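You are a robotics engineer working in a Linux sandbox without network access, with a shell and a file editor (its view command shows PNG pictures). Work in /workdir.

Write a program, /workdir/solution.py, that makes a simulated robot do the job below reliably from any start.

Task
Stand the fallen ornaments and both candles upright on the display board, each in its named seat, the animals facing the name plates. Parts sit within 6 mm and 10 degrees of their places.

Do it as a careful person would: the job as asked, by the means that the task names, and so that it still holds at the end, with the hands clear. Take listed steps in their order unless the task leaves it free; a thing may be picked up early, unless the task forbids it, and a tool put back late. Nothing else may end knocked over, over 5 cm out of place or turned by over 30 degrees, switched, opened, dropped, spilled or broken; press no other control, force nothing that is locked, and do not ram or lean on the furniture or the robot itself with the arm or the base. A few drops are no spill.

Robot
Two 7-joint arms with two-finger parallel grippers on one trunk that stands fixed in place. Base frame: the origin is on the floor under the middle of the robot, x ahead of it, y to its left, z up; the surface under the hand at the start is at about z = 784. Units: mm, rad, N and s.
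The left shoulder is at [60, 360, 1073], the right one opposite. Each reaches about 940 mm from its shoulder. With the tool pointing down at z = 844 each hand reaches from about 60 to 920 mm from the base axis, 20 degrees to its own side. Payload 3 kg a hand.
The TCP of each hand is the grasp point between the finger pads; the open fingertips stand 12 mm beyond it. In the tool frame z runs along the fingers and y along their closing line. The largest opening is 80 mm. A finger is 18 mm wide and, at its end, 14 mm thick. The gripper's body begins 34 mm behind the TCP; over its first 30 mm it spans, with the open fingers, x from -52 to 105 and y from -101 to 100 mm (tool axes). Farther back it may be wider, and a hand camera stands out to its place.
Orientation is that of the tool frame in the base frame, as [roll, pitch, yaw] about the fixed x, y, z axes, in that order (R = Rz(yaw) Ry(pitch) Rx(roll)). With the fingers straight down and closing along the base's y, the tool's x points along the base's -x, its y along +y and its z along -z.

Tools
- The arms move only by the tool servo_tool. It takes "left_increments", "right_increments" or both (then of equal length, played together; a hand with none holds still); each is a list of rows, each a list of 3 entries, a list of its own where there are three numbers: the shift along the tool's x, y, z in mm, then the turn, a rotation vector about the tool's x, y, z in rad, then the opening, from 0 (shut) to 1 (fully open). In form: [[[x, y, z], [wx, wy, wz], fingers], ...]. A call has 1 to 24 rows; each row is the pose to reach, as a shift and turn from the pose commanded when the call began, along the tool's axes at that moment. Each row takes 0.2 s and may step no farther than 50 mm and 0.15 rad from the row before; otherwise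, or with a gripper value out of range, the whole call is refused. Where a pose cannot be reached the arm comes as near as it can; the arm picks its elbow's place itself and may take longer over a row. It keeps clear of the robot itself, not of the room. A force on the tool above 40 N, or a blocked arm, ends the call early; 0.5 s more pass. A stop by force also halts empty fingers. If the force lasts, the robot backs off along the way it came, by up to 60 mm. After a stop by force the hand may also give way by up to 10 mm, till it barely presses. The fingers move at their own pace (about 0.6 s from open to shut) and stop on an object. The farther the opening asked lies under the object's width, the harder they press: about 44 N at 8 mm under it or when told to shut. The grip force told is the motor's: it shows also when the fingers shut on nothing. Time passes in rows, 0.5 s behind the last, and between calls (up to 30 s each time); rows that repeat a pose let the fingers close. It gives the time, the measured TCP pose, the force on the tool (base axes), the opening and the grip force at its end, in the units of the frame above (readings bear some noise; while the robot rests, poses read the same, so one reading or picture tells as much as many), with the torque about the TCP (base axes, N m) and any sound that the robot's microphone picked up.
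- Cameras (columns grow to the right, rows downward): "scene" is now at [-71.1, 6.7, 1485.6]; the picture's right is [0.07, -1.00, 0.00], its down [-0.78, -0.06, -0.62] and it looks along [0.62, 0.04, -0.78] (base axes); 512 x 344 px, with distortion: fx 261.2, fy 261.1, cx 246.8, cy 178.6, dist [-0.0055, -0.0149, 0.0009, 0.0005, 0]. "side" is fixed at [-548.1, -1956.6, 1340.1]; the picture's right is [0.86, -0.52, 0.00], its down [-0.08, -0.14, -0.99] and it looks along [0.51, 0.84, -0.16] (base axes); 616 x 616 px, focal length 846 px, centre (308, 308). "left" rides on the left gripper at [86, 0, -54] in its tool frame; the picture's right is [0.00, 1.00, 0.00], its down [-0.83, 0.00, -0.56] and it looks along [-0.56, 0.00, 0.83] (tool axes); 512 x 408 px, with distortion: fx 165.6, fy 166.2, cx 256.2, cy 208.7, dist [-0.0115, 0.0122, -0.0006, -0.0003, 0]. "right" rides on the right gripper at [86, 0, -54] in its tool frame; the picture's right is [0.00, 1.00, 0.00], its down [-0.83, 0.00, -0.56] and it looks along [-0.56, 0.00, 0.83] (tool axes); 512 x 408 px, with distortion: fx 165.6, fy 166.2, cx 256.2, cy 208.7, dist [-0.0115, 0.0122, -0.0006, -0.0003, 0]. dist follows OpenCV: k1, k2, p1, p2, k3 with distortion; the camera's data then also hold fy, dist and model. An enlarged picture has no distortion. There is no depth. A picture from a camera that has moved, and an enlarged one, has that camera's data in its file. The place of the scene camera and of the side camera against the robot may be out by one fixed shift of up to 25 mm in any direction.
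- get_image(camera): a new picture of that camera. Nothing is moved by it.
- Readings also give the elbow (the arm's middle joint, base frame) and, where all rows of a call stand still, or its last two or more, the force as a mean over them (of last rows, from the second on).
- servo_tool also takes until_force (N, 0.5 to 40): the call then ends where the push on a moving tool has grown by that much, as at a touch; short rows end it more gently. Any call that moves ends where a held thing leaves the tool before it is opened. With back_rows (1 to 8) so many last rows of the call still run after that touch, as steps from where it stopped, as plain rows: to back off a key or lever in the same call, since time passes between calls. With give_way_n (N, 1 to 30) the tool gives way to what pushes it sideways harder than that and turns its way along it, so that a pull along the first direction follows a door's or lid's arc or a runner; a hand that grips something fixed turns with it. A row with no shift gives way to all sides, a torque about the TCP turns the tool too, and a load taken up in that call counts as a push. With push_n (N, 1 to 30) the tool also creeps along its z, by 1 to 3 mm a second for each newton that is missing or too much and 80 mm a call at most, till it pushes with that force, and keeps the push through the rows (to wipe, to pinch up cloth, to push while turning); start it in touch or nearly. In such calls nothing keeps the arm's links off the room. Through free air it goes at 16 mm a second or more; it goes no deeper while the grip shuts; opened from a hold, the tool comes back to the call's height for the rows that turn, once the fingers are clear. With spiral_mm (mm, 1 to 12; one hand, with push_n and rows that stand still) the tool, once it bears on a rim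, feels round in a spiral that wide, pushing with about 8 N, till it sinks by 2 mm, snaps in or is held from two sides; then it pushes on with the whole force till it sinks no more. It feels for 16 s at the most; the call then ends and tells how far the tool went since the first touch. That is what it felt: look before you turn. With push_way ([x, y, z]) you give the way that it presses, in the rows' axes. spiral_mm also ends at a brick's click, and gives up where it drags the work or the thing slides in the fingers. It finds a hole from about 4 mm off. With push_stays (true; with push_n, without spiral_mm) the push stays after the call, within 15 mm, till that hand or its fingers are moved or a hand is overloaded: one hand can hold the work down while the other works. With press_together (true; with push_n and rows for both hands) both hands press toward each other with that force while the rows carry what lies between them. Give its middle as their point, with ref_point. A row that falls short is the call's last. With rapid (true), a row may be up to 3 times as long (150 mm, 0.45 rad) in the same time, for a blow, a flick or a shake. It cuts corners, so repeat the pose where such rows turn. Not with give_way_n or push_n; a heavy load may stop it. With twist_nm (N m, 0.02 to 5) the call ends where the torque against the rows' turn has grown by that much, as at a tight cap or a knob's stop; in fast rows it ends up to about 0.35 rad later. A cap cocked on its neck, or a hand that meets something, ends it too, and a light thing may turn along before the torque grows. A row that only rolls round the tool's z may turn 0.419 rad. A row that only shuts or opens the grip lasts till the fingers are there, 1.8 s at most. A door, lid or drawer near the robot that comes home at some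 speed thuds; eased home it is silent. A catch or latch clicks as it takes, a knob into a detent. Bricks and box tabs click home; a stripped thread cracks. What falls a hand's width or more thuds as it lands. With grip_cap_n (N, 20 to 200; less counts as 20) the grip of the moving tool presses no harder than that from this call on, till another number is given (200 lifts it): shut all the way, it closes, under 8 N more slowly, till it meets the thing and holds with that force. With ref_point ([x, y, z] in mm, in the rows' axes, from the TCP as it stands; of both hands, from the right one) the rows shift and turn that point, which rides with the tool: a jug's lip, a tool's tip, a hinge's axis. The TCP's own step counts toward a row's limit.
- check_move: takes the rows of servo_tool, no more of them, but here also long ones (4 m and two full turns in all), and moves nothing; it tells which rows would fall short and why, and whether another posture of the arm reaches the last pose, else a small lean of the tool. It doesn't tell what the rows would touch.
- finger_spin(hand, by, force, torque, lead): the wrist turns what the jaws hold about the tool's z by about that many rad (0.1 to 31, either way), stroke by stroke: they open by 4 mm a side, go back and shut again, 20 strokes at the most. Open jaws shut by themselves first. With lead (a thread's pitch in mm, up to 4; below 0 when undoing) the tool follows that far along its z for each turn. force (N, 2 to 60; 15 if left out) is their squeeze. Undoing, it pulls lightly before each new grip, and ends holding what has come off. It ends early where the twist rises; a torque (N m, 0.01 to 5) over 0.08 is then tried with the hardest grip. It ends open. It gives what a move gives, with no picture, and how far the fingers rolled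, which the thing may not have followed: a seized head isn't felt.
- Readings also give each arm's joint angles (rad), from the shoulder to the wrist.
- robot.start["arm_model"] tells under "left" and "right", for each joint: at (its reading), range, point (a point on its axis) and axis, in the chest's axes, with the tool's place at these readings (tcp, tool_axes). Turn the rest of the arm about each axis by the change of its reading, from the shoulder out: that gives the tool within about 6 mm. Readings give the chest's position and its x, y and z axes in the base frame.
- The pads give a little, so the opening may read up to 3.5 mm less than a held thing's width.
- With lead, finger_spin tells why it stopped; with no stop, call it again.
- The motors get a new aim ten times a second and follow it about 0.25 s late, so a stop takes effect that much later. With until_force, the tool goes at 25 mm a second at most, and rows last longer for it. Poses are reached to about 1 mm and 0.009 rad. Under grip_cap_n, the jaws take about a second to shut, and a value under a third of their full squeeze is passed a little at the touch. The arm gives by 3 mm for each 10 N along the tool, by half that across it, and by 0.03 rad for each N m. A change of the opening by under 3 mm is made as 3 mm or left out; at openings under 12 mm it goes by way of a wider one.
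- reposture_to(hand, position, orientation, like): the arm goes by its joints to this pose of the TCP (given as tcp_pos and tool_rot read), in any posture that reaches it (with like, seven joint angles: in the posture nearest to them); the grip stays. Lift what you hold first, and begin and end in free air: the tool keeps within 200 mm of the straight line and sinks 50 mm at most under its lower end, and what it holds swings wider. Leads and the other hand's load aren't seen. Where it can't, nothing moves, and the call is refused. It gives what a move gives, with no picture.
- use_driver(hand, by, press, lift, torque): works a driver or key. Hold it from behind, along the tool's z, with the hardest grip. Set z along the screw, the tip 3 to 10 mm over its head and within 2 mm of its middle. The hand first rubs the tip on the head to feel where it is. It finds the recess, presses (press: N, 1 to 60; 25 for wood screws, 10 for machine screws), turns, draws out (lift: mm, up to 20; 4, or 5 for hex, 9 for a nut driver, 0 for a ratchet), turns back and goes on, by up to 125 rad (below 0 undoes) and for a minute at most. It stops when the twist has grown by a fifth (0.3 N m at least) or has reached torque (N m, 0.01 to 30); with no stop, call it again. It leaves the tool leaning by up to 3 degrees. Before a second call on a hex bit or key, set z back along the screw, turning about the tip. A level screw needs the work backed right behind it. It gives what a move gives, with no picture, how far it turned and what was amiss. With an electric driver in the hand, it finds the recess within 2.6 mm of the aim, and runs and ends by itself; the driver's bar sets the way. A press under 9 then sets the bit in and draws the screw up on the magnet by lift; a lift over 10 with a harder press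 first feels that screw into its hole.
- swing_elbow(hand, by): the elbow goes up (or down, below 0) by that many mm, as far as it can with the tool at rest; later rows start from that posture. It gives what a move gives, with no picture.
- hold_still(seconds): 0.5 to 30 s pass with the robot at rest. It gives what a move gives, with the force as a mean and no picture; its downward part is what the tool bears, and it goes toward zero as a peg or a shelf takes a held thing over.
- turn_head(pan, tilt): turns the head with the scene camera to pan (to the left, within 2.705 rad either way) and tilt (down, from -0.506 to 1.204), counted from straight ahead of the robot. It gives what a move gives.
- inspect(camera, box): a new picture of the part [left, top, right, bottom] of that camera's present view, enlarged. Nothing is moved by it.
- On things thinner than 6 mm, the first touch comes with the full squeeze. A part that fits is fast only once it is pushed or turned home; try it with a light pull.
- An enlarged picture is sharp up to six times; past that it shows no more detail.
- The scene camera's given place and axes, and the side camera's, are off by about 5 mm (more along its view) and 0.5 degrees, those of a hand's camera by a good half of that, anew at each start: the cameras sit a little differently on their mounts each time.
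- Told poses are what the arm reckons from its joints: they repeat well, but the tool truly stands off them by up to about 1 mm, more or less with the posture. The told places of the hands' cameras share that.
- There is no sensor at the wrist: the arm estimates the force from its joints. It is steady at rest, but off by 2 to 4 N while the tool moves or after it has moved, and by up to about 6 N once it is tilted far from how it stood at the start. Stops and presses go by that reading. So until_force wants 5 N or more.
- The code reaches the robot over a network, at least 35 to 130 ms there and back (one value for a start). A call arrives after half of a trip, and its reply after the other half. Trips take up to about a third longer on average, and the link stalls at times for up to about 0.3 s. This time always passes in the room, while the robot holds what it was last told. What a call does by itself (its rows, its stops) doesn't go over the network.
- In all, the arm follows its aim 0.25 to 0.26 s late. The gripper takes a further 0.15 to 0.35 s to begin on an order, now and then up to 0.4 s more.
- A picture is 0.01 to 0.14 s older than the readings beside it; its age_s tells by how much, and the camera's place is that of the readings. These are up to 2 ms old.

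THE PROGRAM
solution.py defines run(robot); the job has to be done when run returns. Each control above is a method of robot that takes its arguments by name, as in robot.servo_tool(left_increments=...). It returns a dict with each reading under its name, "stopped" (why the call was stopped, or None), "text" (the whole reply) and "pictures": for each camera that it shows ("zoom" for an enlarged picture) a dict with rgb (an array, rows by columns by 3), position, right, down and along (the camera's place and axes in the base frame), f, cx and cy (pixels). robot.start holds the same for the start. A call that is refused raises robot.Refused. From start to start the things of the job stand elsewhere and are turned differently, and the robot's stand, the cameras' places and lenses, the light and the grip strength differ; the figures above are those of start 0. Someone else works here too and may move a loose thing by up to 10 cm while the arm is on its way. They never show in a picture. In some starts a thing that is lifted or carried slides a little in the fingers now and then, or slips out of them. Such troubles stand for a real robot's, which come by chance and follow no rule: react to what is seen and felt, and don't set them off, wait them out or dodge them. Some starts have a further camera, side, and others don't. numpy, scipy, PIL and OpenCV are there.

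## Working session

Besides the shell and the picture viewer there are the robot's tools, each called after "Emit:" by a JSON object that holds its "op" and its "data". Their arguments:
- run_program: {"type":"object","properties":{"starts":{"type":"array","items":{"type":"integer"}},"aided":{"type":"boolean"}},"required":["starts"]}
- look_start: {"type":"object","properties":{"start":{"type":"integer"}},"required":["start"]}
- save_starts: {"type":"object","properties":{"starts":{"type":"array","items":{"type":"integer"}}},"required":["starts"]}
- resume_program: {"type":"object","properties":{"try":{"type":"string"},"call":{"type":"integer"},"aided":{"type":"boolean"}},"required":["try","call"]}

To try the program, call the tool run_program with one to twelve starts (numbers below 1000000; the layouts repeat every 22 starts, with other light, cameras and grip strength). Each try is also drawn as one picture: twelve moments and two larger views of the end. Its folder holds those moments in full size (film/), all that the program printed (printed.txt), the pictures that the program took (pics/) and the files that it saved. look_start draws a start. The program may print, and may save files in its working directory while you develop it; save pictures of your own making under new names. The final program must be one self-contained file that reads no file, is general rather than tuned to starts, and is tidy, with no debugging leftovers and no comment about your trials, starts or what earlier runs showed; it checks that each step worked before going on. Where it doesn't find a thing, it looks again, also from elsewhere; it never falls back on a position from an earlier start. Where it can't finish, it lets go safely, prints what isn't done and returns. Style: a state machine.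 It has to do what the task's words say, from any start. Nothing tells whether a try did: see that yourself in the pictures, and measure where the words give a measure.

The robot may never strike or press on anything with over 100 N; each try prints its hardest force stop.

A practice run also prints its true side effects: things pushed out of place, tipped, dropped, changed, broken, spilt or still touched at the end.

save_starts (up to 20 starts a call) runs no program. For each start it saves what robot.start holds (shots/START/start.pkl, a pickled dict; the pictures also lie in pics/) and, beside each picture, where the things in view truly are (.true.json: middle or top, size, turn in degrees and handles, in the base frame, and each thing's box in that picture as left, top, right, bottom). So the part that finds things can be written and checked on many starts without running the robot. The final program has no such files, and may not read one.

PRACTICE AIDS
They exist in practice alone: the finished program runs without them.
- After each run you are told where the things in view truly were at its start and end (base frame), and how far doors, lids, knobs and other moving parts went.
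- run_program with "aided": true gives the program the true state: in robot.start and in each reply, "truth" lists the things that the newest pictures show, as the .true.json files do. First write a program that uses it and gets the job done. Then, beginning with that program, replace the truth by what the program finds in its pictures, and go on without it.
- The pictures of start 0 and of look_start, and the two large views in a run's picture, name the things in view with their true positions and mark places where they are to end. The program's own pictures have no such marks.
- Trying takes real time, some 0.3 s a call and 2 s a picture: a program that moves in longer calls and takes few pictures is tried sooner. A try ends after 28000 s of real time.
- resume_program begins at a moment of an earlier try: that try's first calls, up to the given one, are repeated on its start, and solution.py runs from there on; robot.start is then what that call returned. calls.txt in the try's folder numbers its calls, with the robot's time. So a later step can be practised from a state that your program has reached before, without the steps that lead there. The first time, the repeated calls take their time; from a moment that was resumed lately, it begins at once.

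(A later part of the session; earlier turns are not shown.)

```bash
cd /workdir; cat src/54_finder.py; cat dev/view.py; cat tools/run.sh; cat dev/record.py; cat dev/trace.py
```

```text
# -------------------------------------------------------- finding the things

LYING_PLAY = np.array([30, 30, 2.5, 0.1, 0.1, 0.5])
STANDING_PLAY = np.array([30, 30, 2.0, 0.004, 0.004, 0.5])
HELD_PLAY = np.array([4, 1.5, 4, 0.08, 0.15, 0.08])
SQUARED_PLAY = np.array([4, 1.5, 4, 0.004, 0.15, 0.004])
SNUG_PLAY = np.array([1.2, 1.2, 1.2, 0.004, 0.012, 0.004])
SEATED_PLAY = np.array([5, 5, 3, 0.06, 0.06, 0.15])
FLUSH_PLAY = np.array([5, 5, 0.3, 0.004, 0.004, 0.15])
GOOD, FAIR, SURE, DOUBTFUL = 0.7, 0.6, 0.5, 0.42
AMPLE_POINTS = 70
NEAR_SEARCH, WIDE_SEARCH = (6, 4, 3, 2, 1.5, 1.2), (12, 9, 6, 4, 3, 2, 1.5, 1.2)


def fit(shape, guess, views, play, screens=(), reaches=NEAR_SEARCH, pivot=None):
    """Moves a thing from the guess until its outline lies on the edges in the views.

    The play says how far it may be off along and about the axes of the pivot (mm, then rad), which
    is its centre unless given. Each view may be shifted a little too, the head's more than a hand's.
    """
    plays = np.concatenate([play] + [[0.5 if view.camera.hand else 2.5] * 3 for view in views])
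    pivot = pose(None, apply(guess, shape.centre)) if pivot is None else pivot
    axes, frame, change = pivot[:3, :3], guess, np.zeros(len(plays))
    for reach in reaches:
        rows, wanted = [np.diag(1 / plays)], [-change / plays]
        for number, view in enumerate(views):
            own = slice(6 + 3 * number, 9 + 3 * number)
            points, normals, mixes = visible_outline(shape, shifted(frame, change[own]), view, screens)
            if len(points) > 10:
                offsets, clearness = view.edges(points, normals, reach, mixes)
                weights = robust(offsets, clearness, reach, 40) / (0.1 + np.linalg.norm(points[0] - view.eye) / 700)
                row = np.zeros((len(points), len(plays)))
                row[:, :6], row[:, own] = sensitivity(shifted(pivot, axes @ change[:3] + change[own]), points, normals), normals
                rows.append(row * weights[:, None])
                wanted.append(offsets * weights)
        change += np.linalg.lstsq(np.vstack(rows), np.concatenate(wanted), rcond=None)[0]
        frame = pivot @ twist(change[:6]) @ inverse(pivot) @ guess
    return tool_pose(frame[:3, 3], frame[:3, 2], guess[:3, 1]) if shape.discs else frame


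def is_upright(frame):
    return frame[2, 2] > math.cos(12 * DEG)


def levelled(frame):
    """The nearest pose that stands exactly upright."""
    return tool_pose(frame[:3, 3], Z, frame[:3, 1])


def mean_agreement(shape, frame, views, screens):
    return np.mean([agreement(shape, frame, view, screens) for view in views])


def fit_resting(shape, guess, views, screens, reaches=NEAR_SEARCH):
    """Fits a thing that lies or stands. If it is about upright it stands level, unless the views clearly show a lean."""
    free = fit(shape, guess, views, LYING_PLAY, screens, reaches)
    if not is_upright(guess):
        return free
    level = fit(shape, levelled(guess), views, STANDING_PLAY, screens, reaches)
    leans = not shape.leafy and free[2, 2] < math.cos(5 * DEG) and (
        mean_agreement(shape, free, views, screens) > mean_agreement(shape, level, views, screens) + 0.08)
    return free if leans else level


def visible_outline(shape, frame, view, screens):
    if np.linalg.norm(apply(frame, shape.centre) - view.eye) < shape.radius + 5:
        return np.zeros((3, 0, 3))
    points, normals, kinds = shape.outline(frame, view.eye)
    if shape.leafy and is_upright(frame):
        kinds = np.where(apply(inverse(frame), points)[:, 2] < 4, "foot", kinds)
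    leaves = move_balls(frame, shape.foliage)
    seen = view.sees(points, [*screens, leaves]) & ~view.camera.cell.in_board(points)
    return points[seen], normals[seen], np.array([OUTWARD_MIXES.get(kind, (0, 0, 0)) for kind in kinds[seen]]).reshape(-1, 3)


def agreement(shape, frame, view, screens=()):
    """How well the picture bears out a pose, from 0 to 1: by edges on the outline and by colour within it."""
    points, normals, mixes = visible_outline(shape, frame, view, screens)
    if len(points) < 25:
        return 0.0
    slack = max(0.8, np.linalg.norm(points[0] - view.eye) / view.focal)
    offsets, clearness = view.edges(points, normals, 3 * slack, mixes)
    on_edges = np.mean(np.minimum(1, 1.5 * clearness) * np.exp(-0.5 * (offsets / slack) ** 2))
    score = (0.65 * on_edges + 0.35 * colour_match(shape, frame, view, screens, on_edges)) * min(1, len(points) / AMPLE_POINTS)
    return float(score / 2 if shows_other_end(shape, frame, view, screens) else score)


def shows_other_end(shape, frame, view, screens):
    """Whether a candle is the other way round: the wax fills its top, but gold rings the label on its bottom."""
    eye = apply(inverse(frame), view.eye)
    for z, _, facing in shape.discs:
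        if unit(eye - Z * z)[2] * facing > 0.45:
            inner, outer = (np.vstack([shape.ring((radius, 0, z, 0), ROUND, 24)[:, :3] for radius in radii])
                            for radii in ((6, 9, 12), (17.5, 19, 20.5)))
            zones = [apply(frame, points) for points in (inner, outer[outer[:, :2] @ eye[:2] > 0])]
            zones = [points[view.sees(points, screens)] for points in zones]
            if min(map(len, zones)) > 10:
                middle, edge = (np.median(view.sample(view.tones, points[None])[0] @ OUTWARD_MIXES["gold"]) for points in zones)
                return (middle - edge > 0.55) == (facing > 0)
    return False


def colour_match(shape, frame, view, screens, otherwise):
    """How well the shape's sign colour fills the parts that should have it, and keeps to them."""
    centre, cell_size = apply(frame, shape.centre), shape.radius / 25
    if shape.leafy:
        leaves = apply(frame, shape.foliage[:, :3])
        leaves = leaves[view.sees(leaves)]
        return min(1, 1.5 * view.sample(view.tint(shape.sign), leaves[None]).mean()) if len(leaves) > 12 else otherwise
    sight, distance = looking(view.eye, centre), np.linalg.norm(centre - view.eye)
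    drawing = sketch(shape, inverse(sight) @ frame, distance / cell_size, 35)
    plane = picture_plane(sight, distance, cell_size, 35)
    seen = view.sees(plane, screens) & ndimage.binary_dilation(drawing, iterations=6)
    own = np.isin(drawing, [number + 1 for number, (colour, _) in enumerate(shape.parts) if colour == shape.sign]) & seen
    if own.sum() < 30:
        return otherwise
    tint = view.sample(view.tint(shape.sign), plane)
    return math.sqrt(min(1, 1.6 * tint[own].mean())) * (tint[own].sum() + 1) / (tint[seen].sum() + 1)


def best_foliage(shape, frame, view):
    """The quarter turn of a square pot at which its foliage best explains the plant in the picture: (match, pose).

    The match is 1 where it covers the leaves and blossoms well, is filled by them and keeps out of the table.
    """
    def match(turned):
        own = (sketch(shape, inverse(sight) @ turned, distance / 8, 45) == len(shape.parts) + 1) & seen
        sunk = TABLE_HEIGHT - (move_balls(turned, shape.foliage) @ (0, 0, 1, -1)).min()
        return 3 * plant[own].sum() ** 2 / ((plant.sum() + 1) * (own.sum() + 1)) - max(0, sunk - 45) / 160

    centre = apply(frame, Z * shape.sign_centre[2])
    sight, distance = looking(view.eye, centre), np.linalg.norm(centre - view.eye)
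    plane = picture_plane(sight, distance, 8, 45)
    seen = view.sees(plane)
    plant = view.sample(view.tint("leaf") + view.tint("blossom"), plane) * seen
    turns = [frame @ pose(turn(Z, yaw)) for yaw in (0, 90, 180, 270)]
    matches = np.array([match(turned) for turned in turns])
    best = (matches + (0.18, 0, 0, 0)).argmax()
    return float(np.clip(matches[best], 0, 1)), turns[best]


def picture_plane(sight, distance, cell_size, half):
    """A square grid of points across a sight line."""
    steps = np.arange(-half, half + 1) * cell_size
    plane = np.dstack([*np.meshgrid(steps, steps), np.full((len(steps),) * 2, distance)])
    return apply(sight, plane.reshape(-1, 3)).reshape(plane.shape)


def spots(view, shape):
    """Sight lines to the places where the picture has the shape's sign colour, the strongest first."""
    size = 0.3 * view.focal * (150 if shape.leafy else shape.least_width) / view.distance
    chance = cv2.GaussianBlur(cv2.resize(view.tint(shape.sign), None, fx=0.25, fy=0.25, interpolation=cv2.INTER_AREA), (0, 0), size / 4)
    peaks = np.argwhere((chance == ndimage.maximum_filter(chance, int(size) + 3)) & (chance > 0.15))
    peaks = peaks[np.argsort(-chance[tuple(peaks.T)])]
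    rays = np.column_stack([(peaks[:, ::-1] * 4 + 1.5 - view.middle) / view.focal, np.ones(len(peaks))])
    return unit(rays) @ view.frame[:3, :3].T


def slopes_doubled(image, full):
    """Edge directions with doubled angles, so that their sense does not count; edges of 'full' strength give 1."""
    across, down = (cv2.Sobel(image, cv2.CV_32F, *way).reshape(image.shape[:2] + (-1,)) / 8 for way in ((1, 0), (0, 1)))
    doubled = np.dstack([(across ** 2 - down ** 2).sum(2), (2 * across * down).sum(2)])
    return doubled / (np.linalg.norm(doubled, axis=2, keepdims=True) + full ** 2)


def sketch(shape, local, scale, half):
    """Draws the thing as seen along z: for each pixel, the number of the part that shows (0 for none)."""
    corners = shape.silhouettes(local, 16)[0]
    pieces = [(one[:, 2].mean(), number + 1, one) for number, one in enumerate(corners)]
    pieces += [(0, len(corners) + 2, rim) for rim in shape.disc_rims(local, np.zeros(3))]
    circle = np.array([(math.cos(angle), math.sin(angle), 0) for angle in np.arange(10) * math.pi / 5])
    pieces += [(ball[2], len(corners) + 1, ball[:3] + circle * ball[3]) for ball in move_balls(local, shape.foliage)]
    drawing = np.zeros((2 * half + 1,) * 2, np.uint8)
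    for _, number, one in sorted(pieces, key=lambda piece: -piece[0]):
        pixels = one[:, :2] / np.maximum(one[:, 2:], 5) * scale + half
        cv2.fillConvexPoly(drawing, (pixels * 8).astype(np.int32), number, shift=3)
    return drawing


def slid(frame, anchor, eye, ray, normal):
    """The pose slid across the plane with this normal until its point 'anchor' lies on the sight line."""
    point = apply(frame, anchor)
    return shifted(frame, eye + ray * ((point - eye) @ normal) / (ray @ normal) - point)


def best_matches(view, shape, frames, anchor, normal, screens, count):
    """Slides each pose to where its sketch matches the picture, and returns those that match best.

    The poses start with their anchors on one sight line.
    """
    leafy = shape.leafy
    cell_size, slack = (4.0, 20) if leafy else (2.0, 13)
    half = int((np.linalg.norm(shape.balls[:, :3] - anchor, axis=1) + shape.balls[:, 3]).max() / cell_size) + 5
    middle = apply(np.array(frames), anchor).mean(0)
    sight, distance = looking(view.eye, middle), np.linalg.norm(middle - view.eye)
    plane = picture_plane(sight, distance, cell_size, half + slack)
    seen = view.sees(plane, screens).astype(np.float32)
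    blur = max(0.5, 0.4 * cell_size * view.focal / distance)
    colours = [colour for colour, _ in shape.parts] + [shape.sign] + ["pale"] * bool(shape.discs)
    tints = {colour: view.sample(cv2.GaussianBlur(view.tint(colour), (0, 0), blur), plane) for colour in set(colours)}
    gains = {colour: (tint - 0.35) * seen * (1 if colour == shape.sign else 0.4) for colour, tint in tints.items()}
    tones = view.sample(cv2.GaussianBlur(view.tones, (0, 0), blur), plane) * np.float32((1, 2.5, 2))
    slopes = slopes_doubled(tones, 0.06) * seen[..., None]
    numbers = {colour: np.array([False] + [one == colour for one in colours], np.float32) for colour in gains}
    found = []
    for frame in frames:
        drawing = sketch(shape, inverse(sight) @ frame, distance / cell_size, half)
        body = ((drawing > 0) & (drawing != len(shape.parts) + 1)).astype(np.float32)
        contour = slopes_doubled(cv2.GaussianBlur(body, (0, 0), 0.9), 0.15)
        scores = cv2.matchTemplate(slopes, contour, cv2.TM_CCORR) * (6 if leafy else 1)
        for colour, gain in gains.items():
            scores += cv2.matchTemplate(gain, numbers[colour][drawing], cv2.TM_CCORR)
        row, column = np.unravel_index(scores.argmax(), scores.shape)
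        found.append((scores.max(), slid(frame, anchor, view.eye, plane[row + half, column + half] - view.eye, normal)))
    chosen = []
    for _, frame in sorted(found, key=lambda one: -one[0]):
        if len(chosen) < count and all(departs(frame, other, 8, 14, shape.centre) for other in chosen):
            chosen.append(frame)
    return chosen


def resting_guesses(view, shape, rests, place, ground, screens):
    """The ways for the thing to lie about this place that match the picture best."""
    frames = [slid(shape.resting(turn(Z, yaw) @ rest, Z * ground), shape.sign_centre, view.eye, place - view.eye, Z)
              for rest in rests
              for yaw in range(0, 360 // (shape.folds if abs(rest[2, 2]) > 0.99 and not shape.leafy else 1), 10)]
    return best_matches(view, shape, frames, shape.sign_centre, Z, screens, 6)


def fit_held(shape, believed, pads, views, screens, squared):
    """The pose of a held thing in two views, from the side and along the fingers. A far slide needs better proof.

    A squared thing lies flat on both pads, so that it can only slide along them.
    """
    def tried(guess, reaches=NEAR_SEARCH, play=SQUARED_PLAY if squared else HELD_PLAY, bonus=0.0):
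        frame = fit(shape, guess, views, play, screens, reaches, pads)
        score = np.average([agreement(shape, frame, view, screens) for view in views], weights=weights)
        return score + bonus - np.dot(difference(believed, frame, gripped), (0.003, 0.0015)), frame

    def slipped(across, along, swing):
        return pads @ pose(turn(Y, swing), (across, 0, along)) @ inverse(pads) @ believed

    def best():
        return max(found, key=lambda one: one[0])

    gripped = apply(inverse(believed), pads[:3, 3])
    shown = np.array([len(visible_outline(shape, believed, view, screens)[0]) for view in views])
    weights = np.clip(shown / AMPLE_POINTS, 0.2, 1) ** 2 * (1 if shape.leafy else 2, 1)
    found = [(0.33, believed), tried(believed), tried(believed, WIDE_SEARCH)]
    if squared:
        found.append(tried(believed, NEAR_SEARCH[2:], SNUG_PLAY, 0.08))
    if best()[0] < GOOD and abs(unit(views[0].eye - pads[:3, 3]) @ pads[:3, 1]) > 0.3:
        frames = [slipped(0, 0, swing) for swing in range(-40, 41, 8)]
        found += [tried(guess) for guess in best_matches(views[0], shape, frames, gripped, pads[:3, 1], screens, 3)]
    for enough, slips in ((GOOD if shape.leafy else DOUBTFUL, ((0, 8, -8), (0, 6, -6), (0, 9, -9))),
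                          (SURE if shape.leafy else DOUBTFUL, ((0, 16, -16), (0, 12), (0, 18, -18, 32, -32)))):
        if best()[0] < enough:
            found += [tried(slipped(*slip), (8, *NEAR_SEARCH)) for slip in itertools.product(*slips)]
            found.append(tried(best()[1]))
    return best()[1]
d=load_rec(sys.argv[1]); ims=[]
for a in sys.argv[2:]:
    i=int(a.split(':')[0]); v=d['view'](i); r=v.rec
    if 'fitted' in r: name,f=r['fitted']
    else:
        name=a.split(':')[1] if ':' in a else r['tag'].split()[-1]
        P=[p for n,p in d['views'][min(i+1,len(d['views'])-1)]['things'] if n==name and p is not None]
        f=min(P,key=lambda p:np.linalg.norm(v.pixels(p[None,:3,3])-v.size/2)) if P else None
    im=v.rgb[:,:,::-1].copy(); im=cv2.convertScaleAbs(im,alpha=120/max(im.mean(),50)); k=400/im.shape[1]; im=cv2.resize(im,(400,int(im.shape[0]*k)),interpolation=cv2.INTER_AREA)
    if f is not None:
        p=SHAPES[name].outline(f,v.eye)[0]; s=v.sees(p,[move_balls(f,SHAPES[name].foliage)])
        for u,q in zip(v.pixels(p)*k,s): cv2.circle(im,tuple(np.clip(u*8,-9999,9999).astype(int)),5,(255,0,255) if q else (0,255,0),-1,cv2.LINE_AA,3)
    cv2.putText(im,f"{i} {r['cam']} {r['tag']}",(3,14),0,.45,(0,255,255),1); ims.append(np.pad(im,((0,320-im.shape[0]),(0,0),(0,0))))
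while len(ims)%4: ims.append(ims[0]*0)
cv2.imwrite('/workdir/viz/m.png',np.vstack([np.hstack(ims[i:i+4]) for i in range(0,len(ims),4)]))
#!/bin/bash
# usage: tools/run.sh script.py args : runs the script after all modules and the offline helpers
f=$1; shift; cat /workdir/src/*.py /workdir/dev/offline.py /workdir/dev/fake.py $f > /tmp/all_$$.py; OMP_NUM_THREADS=1 OPENBLAS_NUM_THREADS=1 python3 /tmp/all_$$.py "$@"

import pickle,time
np.set_printoptions(precision=2,suppress=True,linewidth=200)
def six(T): return np.r_[T[:3,3],Rotation.from_matrix(T[:3,:3]).as_euler('xyz',degrees=True)]
REC=[]; TAG=['']; LOG=open('log.txt','w')
def log(*a): print(*a,file=LOG,flush=True)
_vi=View.__init__
def _vinit(s,camera,picture,boxes,balls):
    _vi(s,camera,picture,boxes,balls); c=camera.cell; s.number=len(REC)
    REC.append(dict(picture={**{k:picture[k] for k in('position','right','down','along','f','cx','cy')},'jpg':cv2.imencode('.jpg',picture['rgb'],[cv2.IMWRITE_JPEG_QUALITY,97,cv2.IMWRITE_JPEG_SAMPLING_FACTOR,cv2.IMWRITE_JPEG_SAMPLING_FACTOR_444])[1]},cam=camera.name,boxes=boxes,balls=balls,tag=TAG[0],
      truth=c.readings.get('truth'),error=camera.error.copy(),cast=camera.cast.copy(),board=c.board,time=c.readings['time_s'],
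      things=[(t.name,t.pose) for t in c.things],seats=[t.seat and SEATS.index(t.seat) for t in c.things],freshener=c.freshener,hands={n:(h.tool,h.width,h.joints,h.load and h.load.name,h.load and h.load_pose) for n,h in c.hands.items()}))
View.__init__=_vinit
def dump(c):
    pickle.dump(dict(views=REC,board=c.room,errors={n:k.error for n,k in c.cameras.items()},casts={n:k.cast for n,k in c.cameras.items()},
       start={k:v for k,v in c.robot.start.items() if k!='pictures'}),open('rec.pkl','wb'))

# ---- development tracing
NAMES={'spray':'spray','candle':'gold candle','pot':'flower pot'}
def truth_of(c,name,near):
    T=[x for x in c.readings.get('truth') or () if NAMES.get(name,name) in x['name']]
    return min(T,key=lambda x:np.linalg.norm(x['centre']-near)) if T else None
def vs_truth(c,name,frame):
    if frame is None: return None
    ce=apply(frame,SHAPES[name].centre); x=truth_of(c,name,ce)
    return x and f"err{(ce-x['centre']).round(1)} tilt {math.degrees(math.acos(min(1,frame[2,2]))):.0f}/{x['tilt']} yaw {math.degrees(math.atan2(frame[1,0],frame[0,0])):.0f}/{x['yaw']}"
CALLS=[0]; T0=time.time()
_call=Cell.call
def _c(s,control,**a):
    CALLS[0]+=1; r=_call(s,control,**a)
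    if r['stopped']: 
        h=a.get('hand') or ('left' if 'left_increments' in a else 'right')
        log('      stop',CALLS[0],control,h,r['stopped'][:70],np.array(r[h+'_tcp_pos']),np.array(r[h+'_contact_force']))
    snd=[l for l in r['text'].split('\n') if 'sound' in l.lower() or 'heard' in l.lower()]
    if snd: log('      SOUND',CALLS[0],snd)
    return r
Cell.call=_c
def wrap_state(name):
    f=getattr(Job,name)
    @functools.wraps(f)
    def g(s):
        TAG[0]=name+' '+(s.thing.name if s.thing else ''); t=time.process_time()
        log(f"{name} {s.thing.name if s.thing else ''} call {CALLS[0]} view {len(REC)} t {s.cell.readings['time_s']:.0f} real {time.time()-T0:.0f}")
        try: r=f(s)
        except Trouble as e: log('   TROUBLE',e); raise
        if name in('choose','route') and s.reach and r.__name__ in('pick','place','pass_on'):
            q=s.reach; g_=q.grasp or (q.takes and q.takes.grasp)
            log('   plan',s.thing.name,q.hand.name,q.purpose or r.__name__,f'cost {q.cost:.1f}',six(q.goal).round(),g_ and f'at {g_.tool[:3,3].round()} lean {g_.lean:.0f} w {g_.width:.0f}')
        if name=='survey':
            log('   '+'; '.join(f"{t.name} {'SEAT' if t.seat else None if t.pose is None else t.centre.round()}" for t in s.cell.things))
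        if name=='verify' and STOP_AFTER and s.thing.name==STOP_AFTER: return None
        return r
    setattr(Job,name,g)
for n in 'align survey choose pick shift lift route pass_on place verify abandon recover finish'.split(): wrap_state(n)
_locate=locate
def locate(cell,thing,views):
    old=thing.pose; _locate(cell,thing,views)
    log('   locate',thing.name,[v.number for v in views],np.array([agreement(thing.shape,thing.pose,v,cell.screens(thing)) for v in views]),'moved',np.array(difference(old,thing.pose,thing.shape.centre)),vs_truth(cell,thing.name,thing.pose))
_ml=measure_load
def measure_load(hand,*h):
    old=hand.load_pose; t=time.process_time(); v=_ml(hand,*h); d=inverse(hand.tool)@hand.load_pose@inverse(old)@hand.tool
    log('   load',hand.load.name,[x.number for x in v],np.array([agreement(hand.load.shape,hand.load_pose,x,hand.cell.screens()) for x in v]),'moved',six(d).round(1),vs_truth(hand.cell,hand.load.name,hand.load_pose),f'w {hand.width} {time.process_time()-t:.1f}s')
    for x in v: REC[x.number]['fitted']=(hand.load.name,hand.load_pose)
    return v
_grip=grip
def grip(hand,thing,grasp,frame):
    log('   grip off',six(inverse(frame@grasp.tool)@hand.tool).round(1),'force',hand.reading('contact_force'))
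    _grip(hand,thing,grasp,frame); log('   grip',hand.width,round(grasp.width,1),hand.reading('gripper_force'),hand.reading('contact_force'))
_lower=lower
def lower(hand,goal):
    r=_lower(hand,goal); log('   lower',round(r,1),six(inverse(goal)@hand.tool).round(1),hand.reading('contact_force')); return r
_cal=calibrate
def calibrate(board,views,bp,cp,screens=()):
    b,m=_cal(board,views,bp,cp,screens)
    if len(views)>1 or (bp is SLIDING_PLAY and m<.55): log('   board',[v.number for v in views],six(inverse(board)@b),round(m,2))
    return b,m
_an=anchored
def anchored(camera,view,shape,frame):
    e=view.told; v=_an(camera,view,shape,frame); REC[v.number]['anchor']=v.told@inverse(e); return v
_si=sits_in
def sits_in(cell,seat,frame):
    r=_si(cell,seat,frame); log('   sits',r,six(inverse(nearest(seat.poses(cell.board),frame))@frame).round(1),vs_truth(cell,seat.name,frame)); return r
_pw=plan_watch
def plan_watch(holder,goal):
    t=time.process_time(); r=_pw(holder,goal)
    log('   watch',r and (round(r.cost,1),(apply(r.goal,holder.cell.cameras[r.hand.name].mount[:3,3])-goal[:3,3]).round()),f'{time.process_time()-t:.1f}s'); return r
_hop=Hand.hop
def hop(s,a,b,tool=None):
    try: r=_hop(s,a,b,tool)
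    except Trouble as e:
        if not getattr(e,'told',0):
            e.told=1; o=s.cell.obstacles(s); g=lambda q:s.gap(np.array([q]),o,s.width,s.load_balls())[0].round()
            log('      HOPFAIL',s.name,a,b,s.joints,g(a),g(b),g(s.joints),'other',s.other.joints)
        raise
    if not r: log('      hop astray',s.name,b,s.joints)
    return r
Hand.hop=hop
_bs=board_stays
def board_stays(cell,view):
    b=cell.board; r=_bs(cell,view)
    if not r: log('   BOARD MOVED',six(inverse(b)@cell.board))
    return r
_ws=watch_seat
def watch_seat(cell,thing,view):
    had=thing.seat; _ws(cell,thing,view)
    if had and not thing.seat: log('   WATCHSEAT',thing.name,view.number,vs_truth(cell,thing.name,thing.pose))
STOP_AFTER=None
def run(robot):
    j=Job(robot)
    try: j.run()
    finally: dump(j.cell); log('end',CALLS[0],len(REC),j.cell.readings['time_s'],time.time()-T0,time.process_time())
```

```bash
cd /workdir; tools/run.sh dev/view.py 036_start18 31 32 33 34 35 36 38 39 40 41 46 47 && echo ok
```

```text
ok
```

View /workdir/viz/m.png

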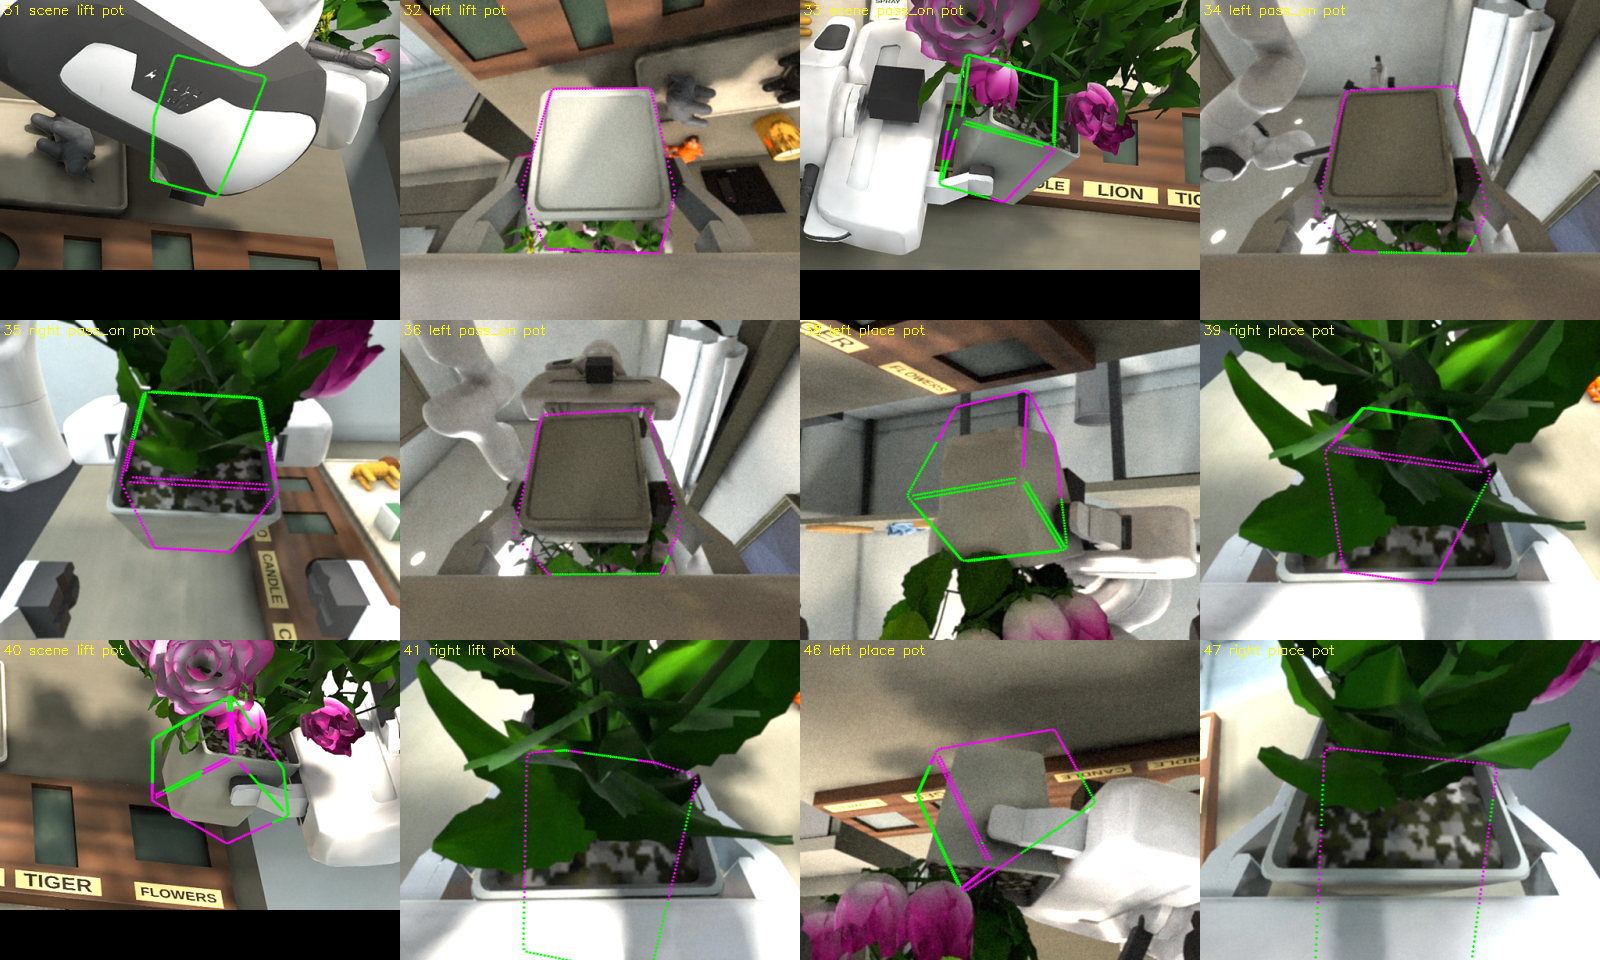

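```bash
cd /workdir; cat src/35_shapes.py
```

```text
# ------------------------------------------------------- the things of the job

ONE, PAIR, ROUND, SQUARE = range(4)
ALL_ROUND, HALF_ROUND = range(0, 360, 10), range(0, 181, 10)
SIDEWAYS = [side + lean for side in (0, 180) for lean in range(-50, 51, 10)]
DEPTHS = ((12.5, 0.0), (9.0, 1.5), (5.5, 6.0))      # how far the fingertips pass the grip's point, and the cost
SIDE_RESTS = ((0, 0), (88, 0), (-88, 0), (113, -4), (-113, -4), (180, -6), (0, 40))


class Grasp:
    """A tool pose in a thing's own frame, with the width that the fingers meet there and what using it costs.

    A rough one may turn the thing, and only does to get it out of a tight place.
    """

    def __init__(self, tool, width, cost=0.0, rough=False):
        self.tool, self.width, self.cost, self.rough = tool, width, cost, rough
        self.opening = min(OPENING, 2 * math.ceil((width + 9) / 2))
        self.lean = math.acos(np.clip(-tool[2, 2], -1, 1)) / DEG

    def carried(self, shape):
        """The balls of a thing that is held like this, in the tool frame."""
        return move_balls(inverse(self.tool), shape.balls)

    def headroom(self):
        """How far the hand stays above the ground when the thing stands upright."""
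        balls = move_balls(self.tool, np.vstack([Gripper.at(self.opening).points, WRIST_BALLS]))
        return (balls[:, 2] - balls[:, 3]).min()


class Shape:
    """A thing's form. Each part is the hull of some spheres (x, y, z, radius) and has one colour.

    The origin is the middle of the footprint, z is up and x is where an animal looks. Rests are the
    (roll, pitch) at which it can lie, leans those at which its foliage can prop it up. The sign is the
    colour that it is spotted by. A grip is a point, a closing line, the angles about that line to come
    from, and a cost. A disc (z, radius, up or down) is a pale round face. A crease is an edge that shows
    within the outline: its two ends, the faces that meet there and what kind of edge it is.
    """

    def __init__(self, parts, sign, rests, grips, rough_grips=(), folds=1, foliage=(), leans=(), discs=(), creases=()):
        self.sign, self.folds, self.leafy = sign, folds, bool(foliage)
        self.grips = [(*grip, False) for grip in grips] + [(*grip, True) for grip in rough_grips]
        self.rests, self.leans = ([turn(Y, pitch) @ turn(X, roll) for roll, pitch in angles] for angles in (rests, leans))
        self.discs, self.creases = discs, creases
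        self.foliage = np.array(foliage, float).reshape(-1, 4)
        self.parts, balls = [], [self.foliage]
        for colour, kind, spheres in parts:
            spheres = np.array(spheres, float)
            if kind in (ONE, PAIR):
                for side in (1, -1)[:1 + kind]:
                    self.parts.append((colour, spheres * (1, side, 1, 1)))
                    balls += [self.strung(a, b) for a, b in itertools.combinations_with_replacement(self.parts[-1][1], 2)]
            else:
                self.parts.append((colour, np.vstack([self.ring(sphere, kind, 32 if kind == ROUND else 4) for sphere in spheres])))
                balls.append(self.packed(spheres[0], spheres[-1], kind))
        self.spheres = np.vstack([spheres for _, spheres in self.parts])
        self.balls = np.unique(np.vstack(balls).round(2), axis=0)
        low, high = (self.spheres[:, :3] - self.spheres[:, 3:]).min(0), (self.spheres[:, :3] + self.spheres[:, 3:]).max(0)
        self.centre, self.radius, self.height = (low + high) / 2, np.linalg.norm(high - low) / 2, high[2]
        self.least_width = (high - low).min()
        marked = np.vstack([self.foliage] + [spheres for colour, spheres in self.parts if colour == sign])
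        self.sign_centre = np.average(marked[:, :3], 0, marked[:, 3] ** 2)

    @staticmethod
    def strung(a, b):
        return np.linspace(a, b, 1 + math.ceil(np.linalg.norm((a - b)[:3]) / max(5, 0.8 * min(a[3], b[3]))))

    @staticmethod
    def ring(sphere, kind, count):
        angles = (np.arange(count) / count + 1 / 8) * 2 * math.pi
        around = np.column_stack([np.cos(angles), np.sin(angles)])
        if kind == SQUARE:
            around /= np.abs(around).max(1, keepdims=True)
        return np.hstack([around * sphere[0], np.tile(sphere[2:], (count, 1))])

    def packed(self, bottom, top, kind, radius=7.0):
        """Balls that line the walls of a round or square part."""
        bottom, top = [np.array([x + r - radius, 0, z + end * (r - radius), radius])
                       for (x, _, z, r), end in ((bottom, -1), (top, 1))]
        if top[2] < bottom[2]:
            return np.zeros((0, 4))
        layers = np.linspace(bottom, top, 2 + int((top[2] - bottom[2]) / 12))
        return np.vstack([self.ring(layer, kind, 8 if top[0] < 13 else 16) for layer in layers])

    def silhouettes(self, local, count):
        """Each part's silhouette for an eye that sees the thing at this pose: corners and supporting lines."""
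        angles = np.arange(count) * 2 * math.pi / count
        ways = np.column_stack([np.cos(angles), np.sin(angles)])
        centres, radii = apply(local, self.spheres[:, :3]), self.spheres[:, 3:]
        along, depth = centres[:, :2] @ ways.T, np.maximum(centres[:, 2:], radii + 1)
        reach = (along * depth + radii * np.sqrt(along ** 2 + depth ** 2 - radii ** 2)) / (depth ** 2 - radii ** 2)
        ends = np.cumsum([0] + [len(spheres) for _, spheres in self.parts])
        outermost = np.array([first + reach[first:end].argmax(0) for first, end in zip(ends, ends[1:])])
        lines = reach[outermost, np.arange(count)]
        normals = unit(np.dstack([np.broadcast_to(ways, lines.shape + (2,)), -lines]))
        return centres[outermost] + normals * radii[outermost], lines, ways

    def outline(self, frame, eye, spacing=1.5):
        """Points on the outline as seen from the eye, their outward normals and what each belongs to."""
        sight = looking(eye, apply(frame, self.centre))
        corners, lines, ways = self.silhouettes(inverse(sight) @ frame, 48)
        sides = (np.roll(corners, -1, 1) - corners).reshape(-1, 3)
        normals = np.cross(sides, unit(corners.reshape(-1, 3)))
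        lengths = np.linalg.norm(normals, axis=1)
        ends = np.cumsum(lengths)
        stations = np.arange(spacing / 2, ends[-1], spacing)
        side = np.searchsorted(ends, stations)
        points = corners.reshape(-1, 3)[side] + sides[side] * (1 - (ends[side] - stations) / lengths[side])[:, None]
        part = side // len(ways)
        outside = (((points[:, :2] / points[:, 2:]) @ ways.T)[:, None] - lines).max(2) * points[:, 2:]
        outside[np.arange(len(points)), part] = 1
        free = outside.min(1) > 0.05
        colours = np.array([colour for colour, _ in self.parts])
        pieces = [(apply(sight, points[free]), unit(normals[side[free]]) @ sight[:3, :3].T, colours[part[free]])]
        for rim in self.disc_rims(frame, eye):
            across = unit(np.cross(np.roll(rim, -1, 0) - np.roll(rim, 1, 0), rim - eye))
            near = (rim - rim.mean(0)) @ unit(eye - rim.mean(0)) > -2
            pieces.append((rim[near], across[near], np.full(near.sum(), "pale")))
        for ends, faces, kind in self.creases:
            (first, last), faces = apply(frame, ends), faces @ frame[:3, :3].T
            if (faces @ unit(eye - (first + last) / 2)).min() > 0.15:
                line = np.linspace(first, last, int(np.linalg.norm(last - first) / spacing))
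                pieces.append((line, unit(np.cross(last - first, line - eye)), np.full(len(line), kind)))
        return [np.concatenate(column) for column in zip(*pieces)]

    def disc_rims(self, frame, eye):
        """The rims of the discs that face the eye."""
        own = apply(inverse(frame), eye)
        return [apply(frame, self.ring((radius, 0, z, 0), ROUND, 48)[:, :3])
                for z, radius, facing in self.discs if unit(own - Z * z)[2] * facing > 0.2]

    def landmarks(self, frame):
        """A few points spread over the thing."""
        return apply(frame, self.spheres[::1 + len(self.spheres) // 16, :3])

    def lowest(self, frame):
        """Height of the lowest point, foliage aside."""
        return float((apply(frame, self.spheres[:, :3])[:, 2] - self.spheres[:, 3]).min())

    def resting(self, rotation, place):
        """The pose with this rotation that has its centre over a place on the ground."""
        frame = pose(rotation, np.asarray(place, float) - rotation @ self.centre)
        return shifted(frame, Z * (place[2] - self.lowest(frame)))

    def variants(self, frame):
        """All poses that cannot be told from this one."""
        count = 1 if self.leafy else self.folds
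        if self.discs and abs(frame[2, 2]) < 0.7:
            frame = tool_pose(frame[:3, 3], frame[:3, 2], Z)
        return np.array([frame @ pose(turn(Z, 360 * k / count)) for k in range(count)])

    def grasps(self):
        """All ways to grip along the grips that keep the hand clear of the thing."""
        found = []
        for point, closing, angles, cost, rough in self.grips:
            across = unit(np.cross(closing, np.cross(-Z if abs(closing[2]) < 0.7 else Y, closing)))
            for angle, flip, (depth, toll) in itertools.product(angles, (1, -1), DEPTHS):
                tool = backed(tool_pose(point, turn(closing, angle) @ across, closing * flip), FINGERTIP - depth)
                balls = move_balls(inverse(tool), self.balls)
                outside = np.maximum(np.abs(balls[:, [0, 2]] - (0, PAD_MIDDLE)) - 9, 0)
                bulge = balls[:, 3] ** 2 - (outside ** 2).sum(1)
                sides, bulge = balls[bulge > 0, 1], np.sqrt(bulge[bulge > 0])
                if not len(sides):
                    continue
                low, high = (sides - bulge).min(), (sides + bulge).max()
                grasp = Grasp(tool @ pose(None, Y * (low + high) / 2), high - low, cost + toll, rough)
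                balls[:, 1] -= (low + high) / 2
                swept = np.vstack([balls + (0, 0, back, 0) for back in (0, 8, 16, 28)])
                slack = (Gripper.at(grasp.opening).boxes.distance(swept[:, :3]) - swept[:, 3]).min()
                pinched = (Gripper.at(grasp.width + 1).boxes.distance(balls[:, :3]) - balls[:, 3]).min()
                if slack > 1.5 and pinched > -0.5 and abs(low + high) < 10:
                    grasp.cost += max(0, 4 - slack) / 3
                    found.append(grasp)
        return found


def animal_grips(waist, height, hip, shoulder, feet):
    """Across the flanks, from back to belly between the legs, or from back to feet. Places are along the body."""
    grips = [((waist, 0, height), Y, ALL_ROUND, 0)]
    grips += [((x, 0, height - 2), Y, range(-40, 41, 10), abs(x - waist) / 40)
              for x in (hip, (hip + waist) / 2, (waist + shoulder) / 2, shoulder)]
    for roll in range(-30, 31, 10):
        closing = turn(X, roll) @ Z
        grips += [((waist - back, 0, height), closing, SIDEWAYS, abs(roll) / 100 + back / 20) for back in (0, 3)]
        grips += [((x, 0, height) - 9 * closing, closing, SIDEWAYS, 0.5 + abs(roll) / 50) for x in feet if abs(roll) < 30]
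    return grips + [((waist, 0, height), turn(X, roll) @ Z, ALL_ROUND[::2], 2) for roll in (-75, -60, -45, 45, 60, 75)]


def limb_grips(head, legs):
    """By the head, which is at (x, z), or across a pair of legs."""
    closings = [turn(Y, pitch) @ Z for pitch in (-40, -20, 0, 20, 40)] + [turn(X, roll) @ Z for roll in (-60, -30, 30, 60, 90)]
    grips = [((head[0], 0, head[1]), closing, abs(closing[1])) for closing in closings]
    grips += [((x, 0, 9), Y, 2) for x in legs]
    return [(point, closing, ALL_ROUND[::2], cost) for point, closing, cost in grips]


def pot_grips(heights, leans):
    """From each of the four sides, under the leaves. The lower the grip, the more a tilted pot sags in it."""
    return [(turn(Z, yaw) @ (-19.5, 0, z), turn(Z, yaw) @ Y, [-lean for lean in leans], (64 - z) / 8)
            for yaw in range(0, 360, 90) for z in heights]


def pot_creases():
    """The corners of the walls, and both borders of the light band round the top."""
    side = [([(26.4, 26.4, 8), (33.9, 33.9, 72)], [X, Y], "corner"),
            ([(35.5, -31, 81), (35.5, 31, 81)], [X, Z], "band"), ([(33.8, 30, 82.4), (33.8, -30, 82.4)], [Z], "band")]
    return [(ends @ turn(Z, yaw), faces @ turn(Z, yaw), kind) for yaw in range(0, 360, 90) for ends, faces, kind in side]


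SHAPES = {
    "lion": Shape([
        ("ochre", ONE, [(-19.2, 0, 36.7, 11.4), (19.1, 0, 36.8, 13.4)]),
        ("brown", ONE, [(31.3, 0, 44.8, 16.1)]),
        ("ochre", ONE, [(43.2, 0, 45.8, 9.6), (53.3, 0, 41.9, 5.1)]),
        ("ochre", PAIR, [(-21.1, 8.5, 29.6, 6.1), (-21.2, 8.6, 4.2, 4.2)]),
        ("ochre", PAIR, [(21.2, 8.6, 29.4, 6.0), (21.2, 8.6, 4.2, 4.2)]),
        ("ochre", ONE, [(-30.6, 0, 41.5, 1.6), (-41.6, 0, 20.9, 2.4)])],
        "ochre", SIDE_RESTS, animal_grips(0, 37, -18, 23, (-19,)), limb_grips((31, 45), (21, -21))),
    "panda": Shape([
        ("white", ONE, [(-15.0, 0, 33.5, 16.6), (6.9, 0, 34.6, 17.1)]),
        ("black", ONE, [(17.7, 0, 35.0, 16.9)]),
        ("white", ONE, [(38.9, 0, 40.0, 13.6), (50.7, 0, 36.4, 6.7)]),
        ("black", PAIR, [(36.0, 10.7, 52.0, 3.9)]),
        ("black", PAIR, [(-19.0, 10.2, 24.1, 7.5), (-19.2, 10.1, 5.3, 5.3)]),
        ("black", PAIR, [(19.0, 10.0, 25.8, 7.6), (19.1, 10.1, 5.4, 5.4)]),
        ("black", ONE, [(-11.6, 0, 26.7, 9.8), (12.4, 0, 27.2, 9.7)])],
        "black", SIDE_RESTS, animal_grips(0, 34, -17, 19, (-17, 17)), limb_grips((39, 40), (19, -19))),
    "rhino": Shape([
        ("slate", ONE, [(-18.0, 0, 36.1, 16.4), (18.9, 0, 36.6, 17.8)]),
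        ("slate", ONE, [(31.2, 0, 36.1, 13.1), (55.2, 0, 27.4, 7.3)]),
        ("slate", ONE, [(57.5, 0, 33.6, 3.4), (63.2, 0, 48.0, 0.8)]),
        ("slate", PAIR, [(36.3, 6.8, 49.6, 1.8)]),
        ("slate", PAIR, [(-19.8, 10.8, 27.5, 8.6), (-20.0, 11.2, 6.0, 6.0)]),
        ("slate", PAIR, [(20.3, 10.7, 28.9, 8.6), (20.1, 11.2, 6.0, 6.0)]),
        ("slate", ONE, [(-33.3, 0, 41.2, 2.3), (-38.0, 0, 26.4, 1.5)])],
        "slate", SIDE_RESTS, animal_grips(0, 36, -18, 20, (-18, 18)), limb_grips((44, 32), (20, -20))),
    "tiger": Shape([
        ("orange", ONE, [(-22.3, 0, 40.3, 12.9), (21.1, 0, 35.5, 13.4)]),
        ("orange", PAIR, [(27.4, 4.1, 49.6, 8.2), (31.2, 8.3, 39.9, 8.6)]),
        ("orange", ONE, [(31.4, 0, 35.1, 13.2), (50.7, 0, 42.9, 9.2)]),
        ("orange", ONE, [(59.5, 0, 41.7, 13.5), (69.2, 0, 38.1, 9.7), (59.4, 7.5, 35.3, 6.8), (59.4, -7.5, 35.3, 6.8)]),
        ("orange", PAIR, [(55.3, 12.5, 55.9, 3.0), (57.0, 7.7, 50.1, 4.4)]),
        ("orange", ONE, [(28.5, 9.4, 32.1, 6.8), (33.4, 10.1, 5.2, 3.3)]),
        ("orange", ONE, [(34.1, 10.1, 3.8, 3.8), (38.5, 10.1, 2.9, 3.0)]),
        ("orange", ONE, [(28.8, -9.8, 31.4, 6.8), (25.8, -10.3, 7.1, 3.5)]),
        ("orange", ONE, [(27.2, -10.3, 3.9, 3.7), (31.5, -10.2, 3.1, 3.0)]),
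        ("orange", ONE, [(-21.5, 7.2, 39.2, 8.4), (-13.6, 9.4, 22.1, 5.6)]),
        ("orange", ONE, [(-17.9, 9.7, 18.2, 3.5), (-15.4, 9.7, 6.0, 3.1)]),
        ("orange", ONE, [(-14.3, 9.8, 3.4, 3.3), (-9.5, 9.9, 2.9, 2.9)]),
        ("orange", ONE, [(-21.3, -7.1, 38.4, 9.5), (-22.2, -10.7, 24.6, 5.9)]),
        ("orange", ONE, [(-25.1, -10.5, 23.1, 5.5), (-39.4, -10.7, 15.2, 3.3)]),
        ("orange", ONE, [(-40.5, -10.8, 14.5, 3.3), (-37.5, -10.7, 3.3, 3.1)]),
        ("orange", ONE, [(-37.0, -10.6, 3.3, 3.3), (-32.6, -10.6, 3.0, 2.9)]),
        ("orange", ONE, [(-32.0, 0, 45.3, 3.5), (-41.8, 0.3, 38.6, 2.3)]),
        ("orange", ONE, [(-41.9, 0.5, 36.0, 2.3), (-48.3, 2.3, 17.3, 2.0)]),
        ("orange", ONE, [(-49.8, 2.3, 15.7, 2.1), (-59.8, 2.5, 13.6, 1.9)])],
        "orange", SIDE_RESTS, animal_grips(7, 38, -20, 30, (31,)), limb_grips((62, 41), (30,))),
    "candle": Shape(
        [("gold", ROUND, [(19.65, 0, 4.6, 4.6), (24.8, 0, 62.0, 0.5)])],
        "gold", ((0, 0), (-88, 0), (180, 0)),
        [((0, 0, z), X, HALF_ROUND, abs(z - 33) / 40) for z in (31, 40, 47)] + [((0, 0, 31), Z, (0,), 1.0)],
        [((0, 0, 31), turn(Y, skew) @ X, range(50, 131, 20), abs(skew) / 15) for skew in (-30, -15, 15, 30)]
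        + [((0, 0, 31), turn(axis, skew) @ Z, (0,), abs(skew) / 15) for axis in (X, Y) for skew in (-10, 10)],
        folds=12, discs=((0, 15.0, -1), (62.5, 22.4, 1))),
    "spray": Shape([
        ("green", SQUARE, [(13.7, 0, 3.6, 3.6), (13.9, 0, 27.5, 3.7)]),
        ("white", SQUARE, [(13.5, 0, 29.5, 4.1), (13.65, 0, 78.1, 4.4)]),
        ("grey", ROUND, [(11.2, 0, 82.0, 1.2), (10.35, 0, 106.05, 1.75)])],
        "green", ((0, 0), (90, 0)),
        [((0, 0, z), X, HALF_ROUND, abs(z - 46) / 60) for z in (46, 60, 73)],
        [((0, 0, z), turn(Z, skew) @ X, range(70, 111, 10), abs(skew) / 15) for z in (46, 60) for skew in (-25, 25, 45)]
        + [((0, -9, z), X, range(70, 111, 10), 2) for z in (34, 46, 60)], folds=4),
    "pot": Shape(
        [("white", SQUARE, [(24.3, 0, 2.5, 2.5), (33.1, 0, 78.6, 3.0)])],
        "leaf", ((0, 0), (0, 84)), pot_grips((54, 64), range(60, 121, 10)) + pot_grips((34, 44), (60, 70, 80)),
        pot_grips((34, 44), range(90, 121, 10)), folds=4, creases=pot_creases(),
        leans=((-65, 0), (-60, -31), (0, -48), (33, -40), (55, 0), (63, 27)),
        foliage=[(-49, -10, 95, 14), (-2, -36, 98, 18), (10, 0, 114, 33), (-86, -4, 131, 36), (-41, 16, 135, 51),
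                 (-34, 64, 138, 29), (-86, -56, 142, 24), (-142, -36, 150, 20), (-34, -88, 154, 27), (-30, -4, 162, 63),
                 (-96, 12, 168, 48), (-2, -36, 182, 50), (-90, -72, 194, 36), (-106, -136, 198, 27), (-58, -100, 210, 42),
                 (-58, 48, 210, 40), (-16, -114, 222, 42), (-22, 0, 226, 74), (-86, -160, 234, 23), (-134, -144, 240, 36),
                 (-46, -12, 238, 58), (18, -60, 242, 39), (18, 84, 262, 23), (-76, -128, 270, 30), (2, -44, 270, 56),
                 (10, -120, 274, 21), (-18, -32, 282, 49), (26, -76, 298, 40), (34, 62, 302, 32), (18, 0, 294, 44)]),
}
```

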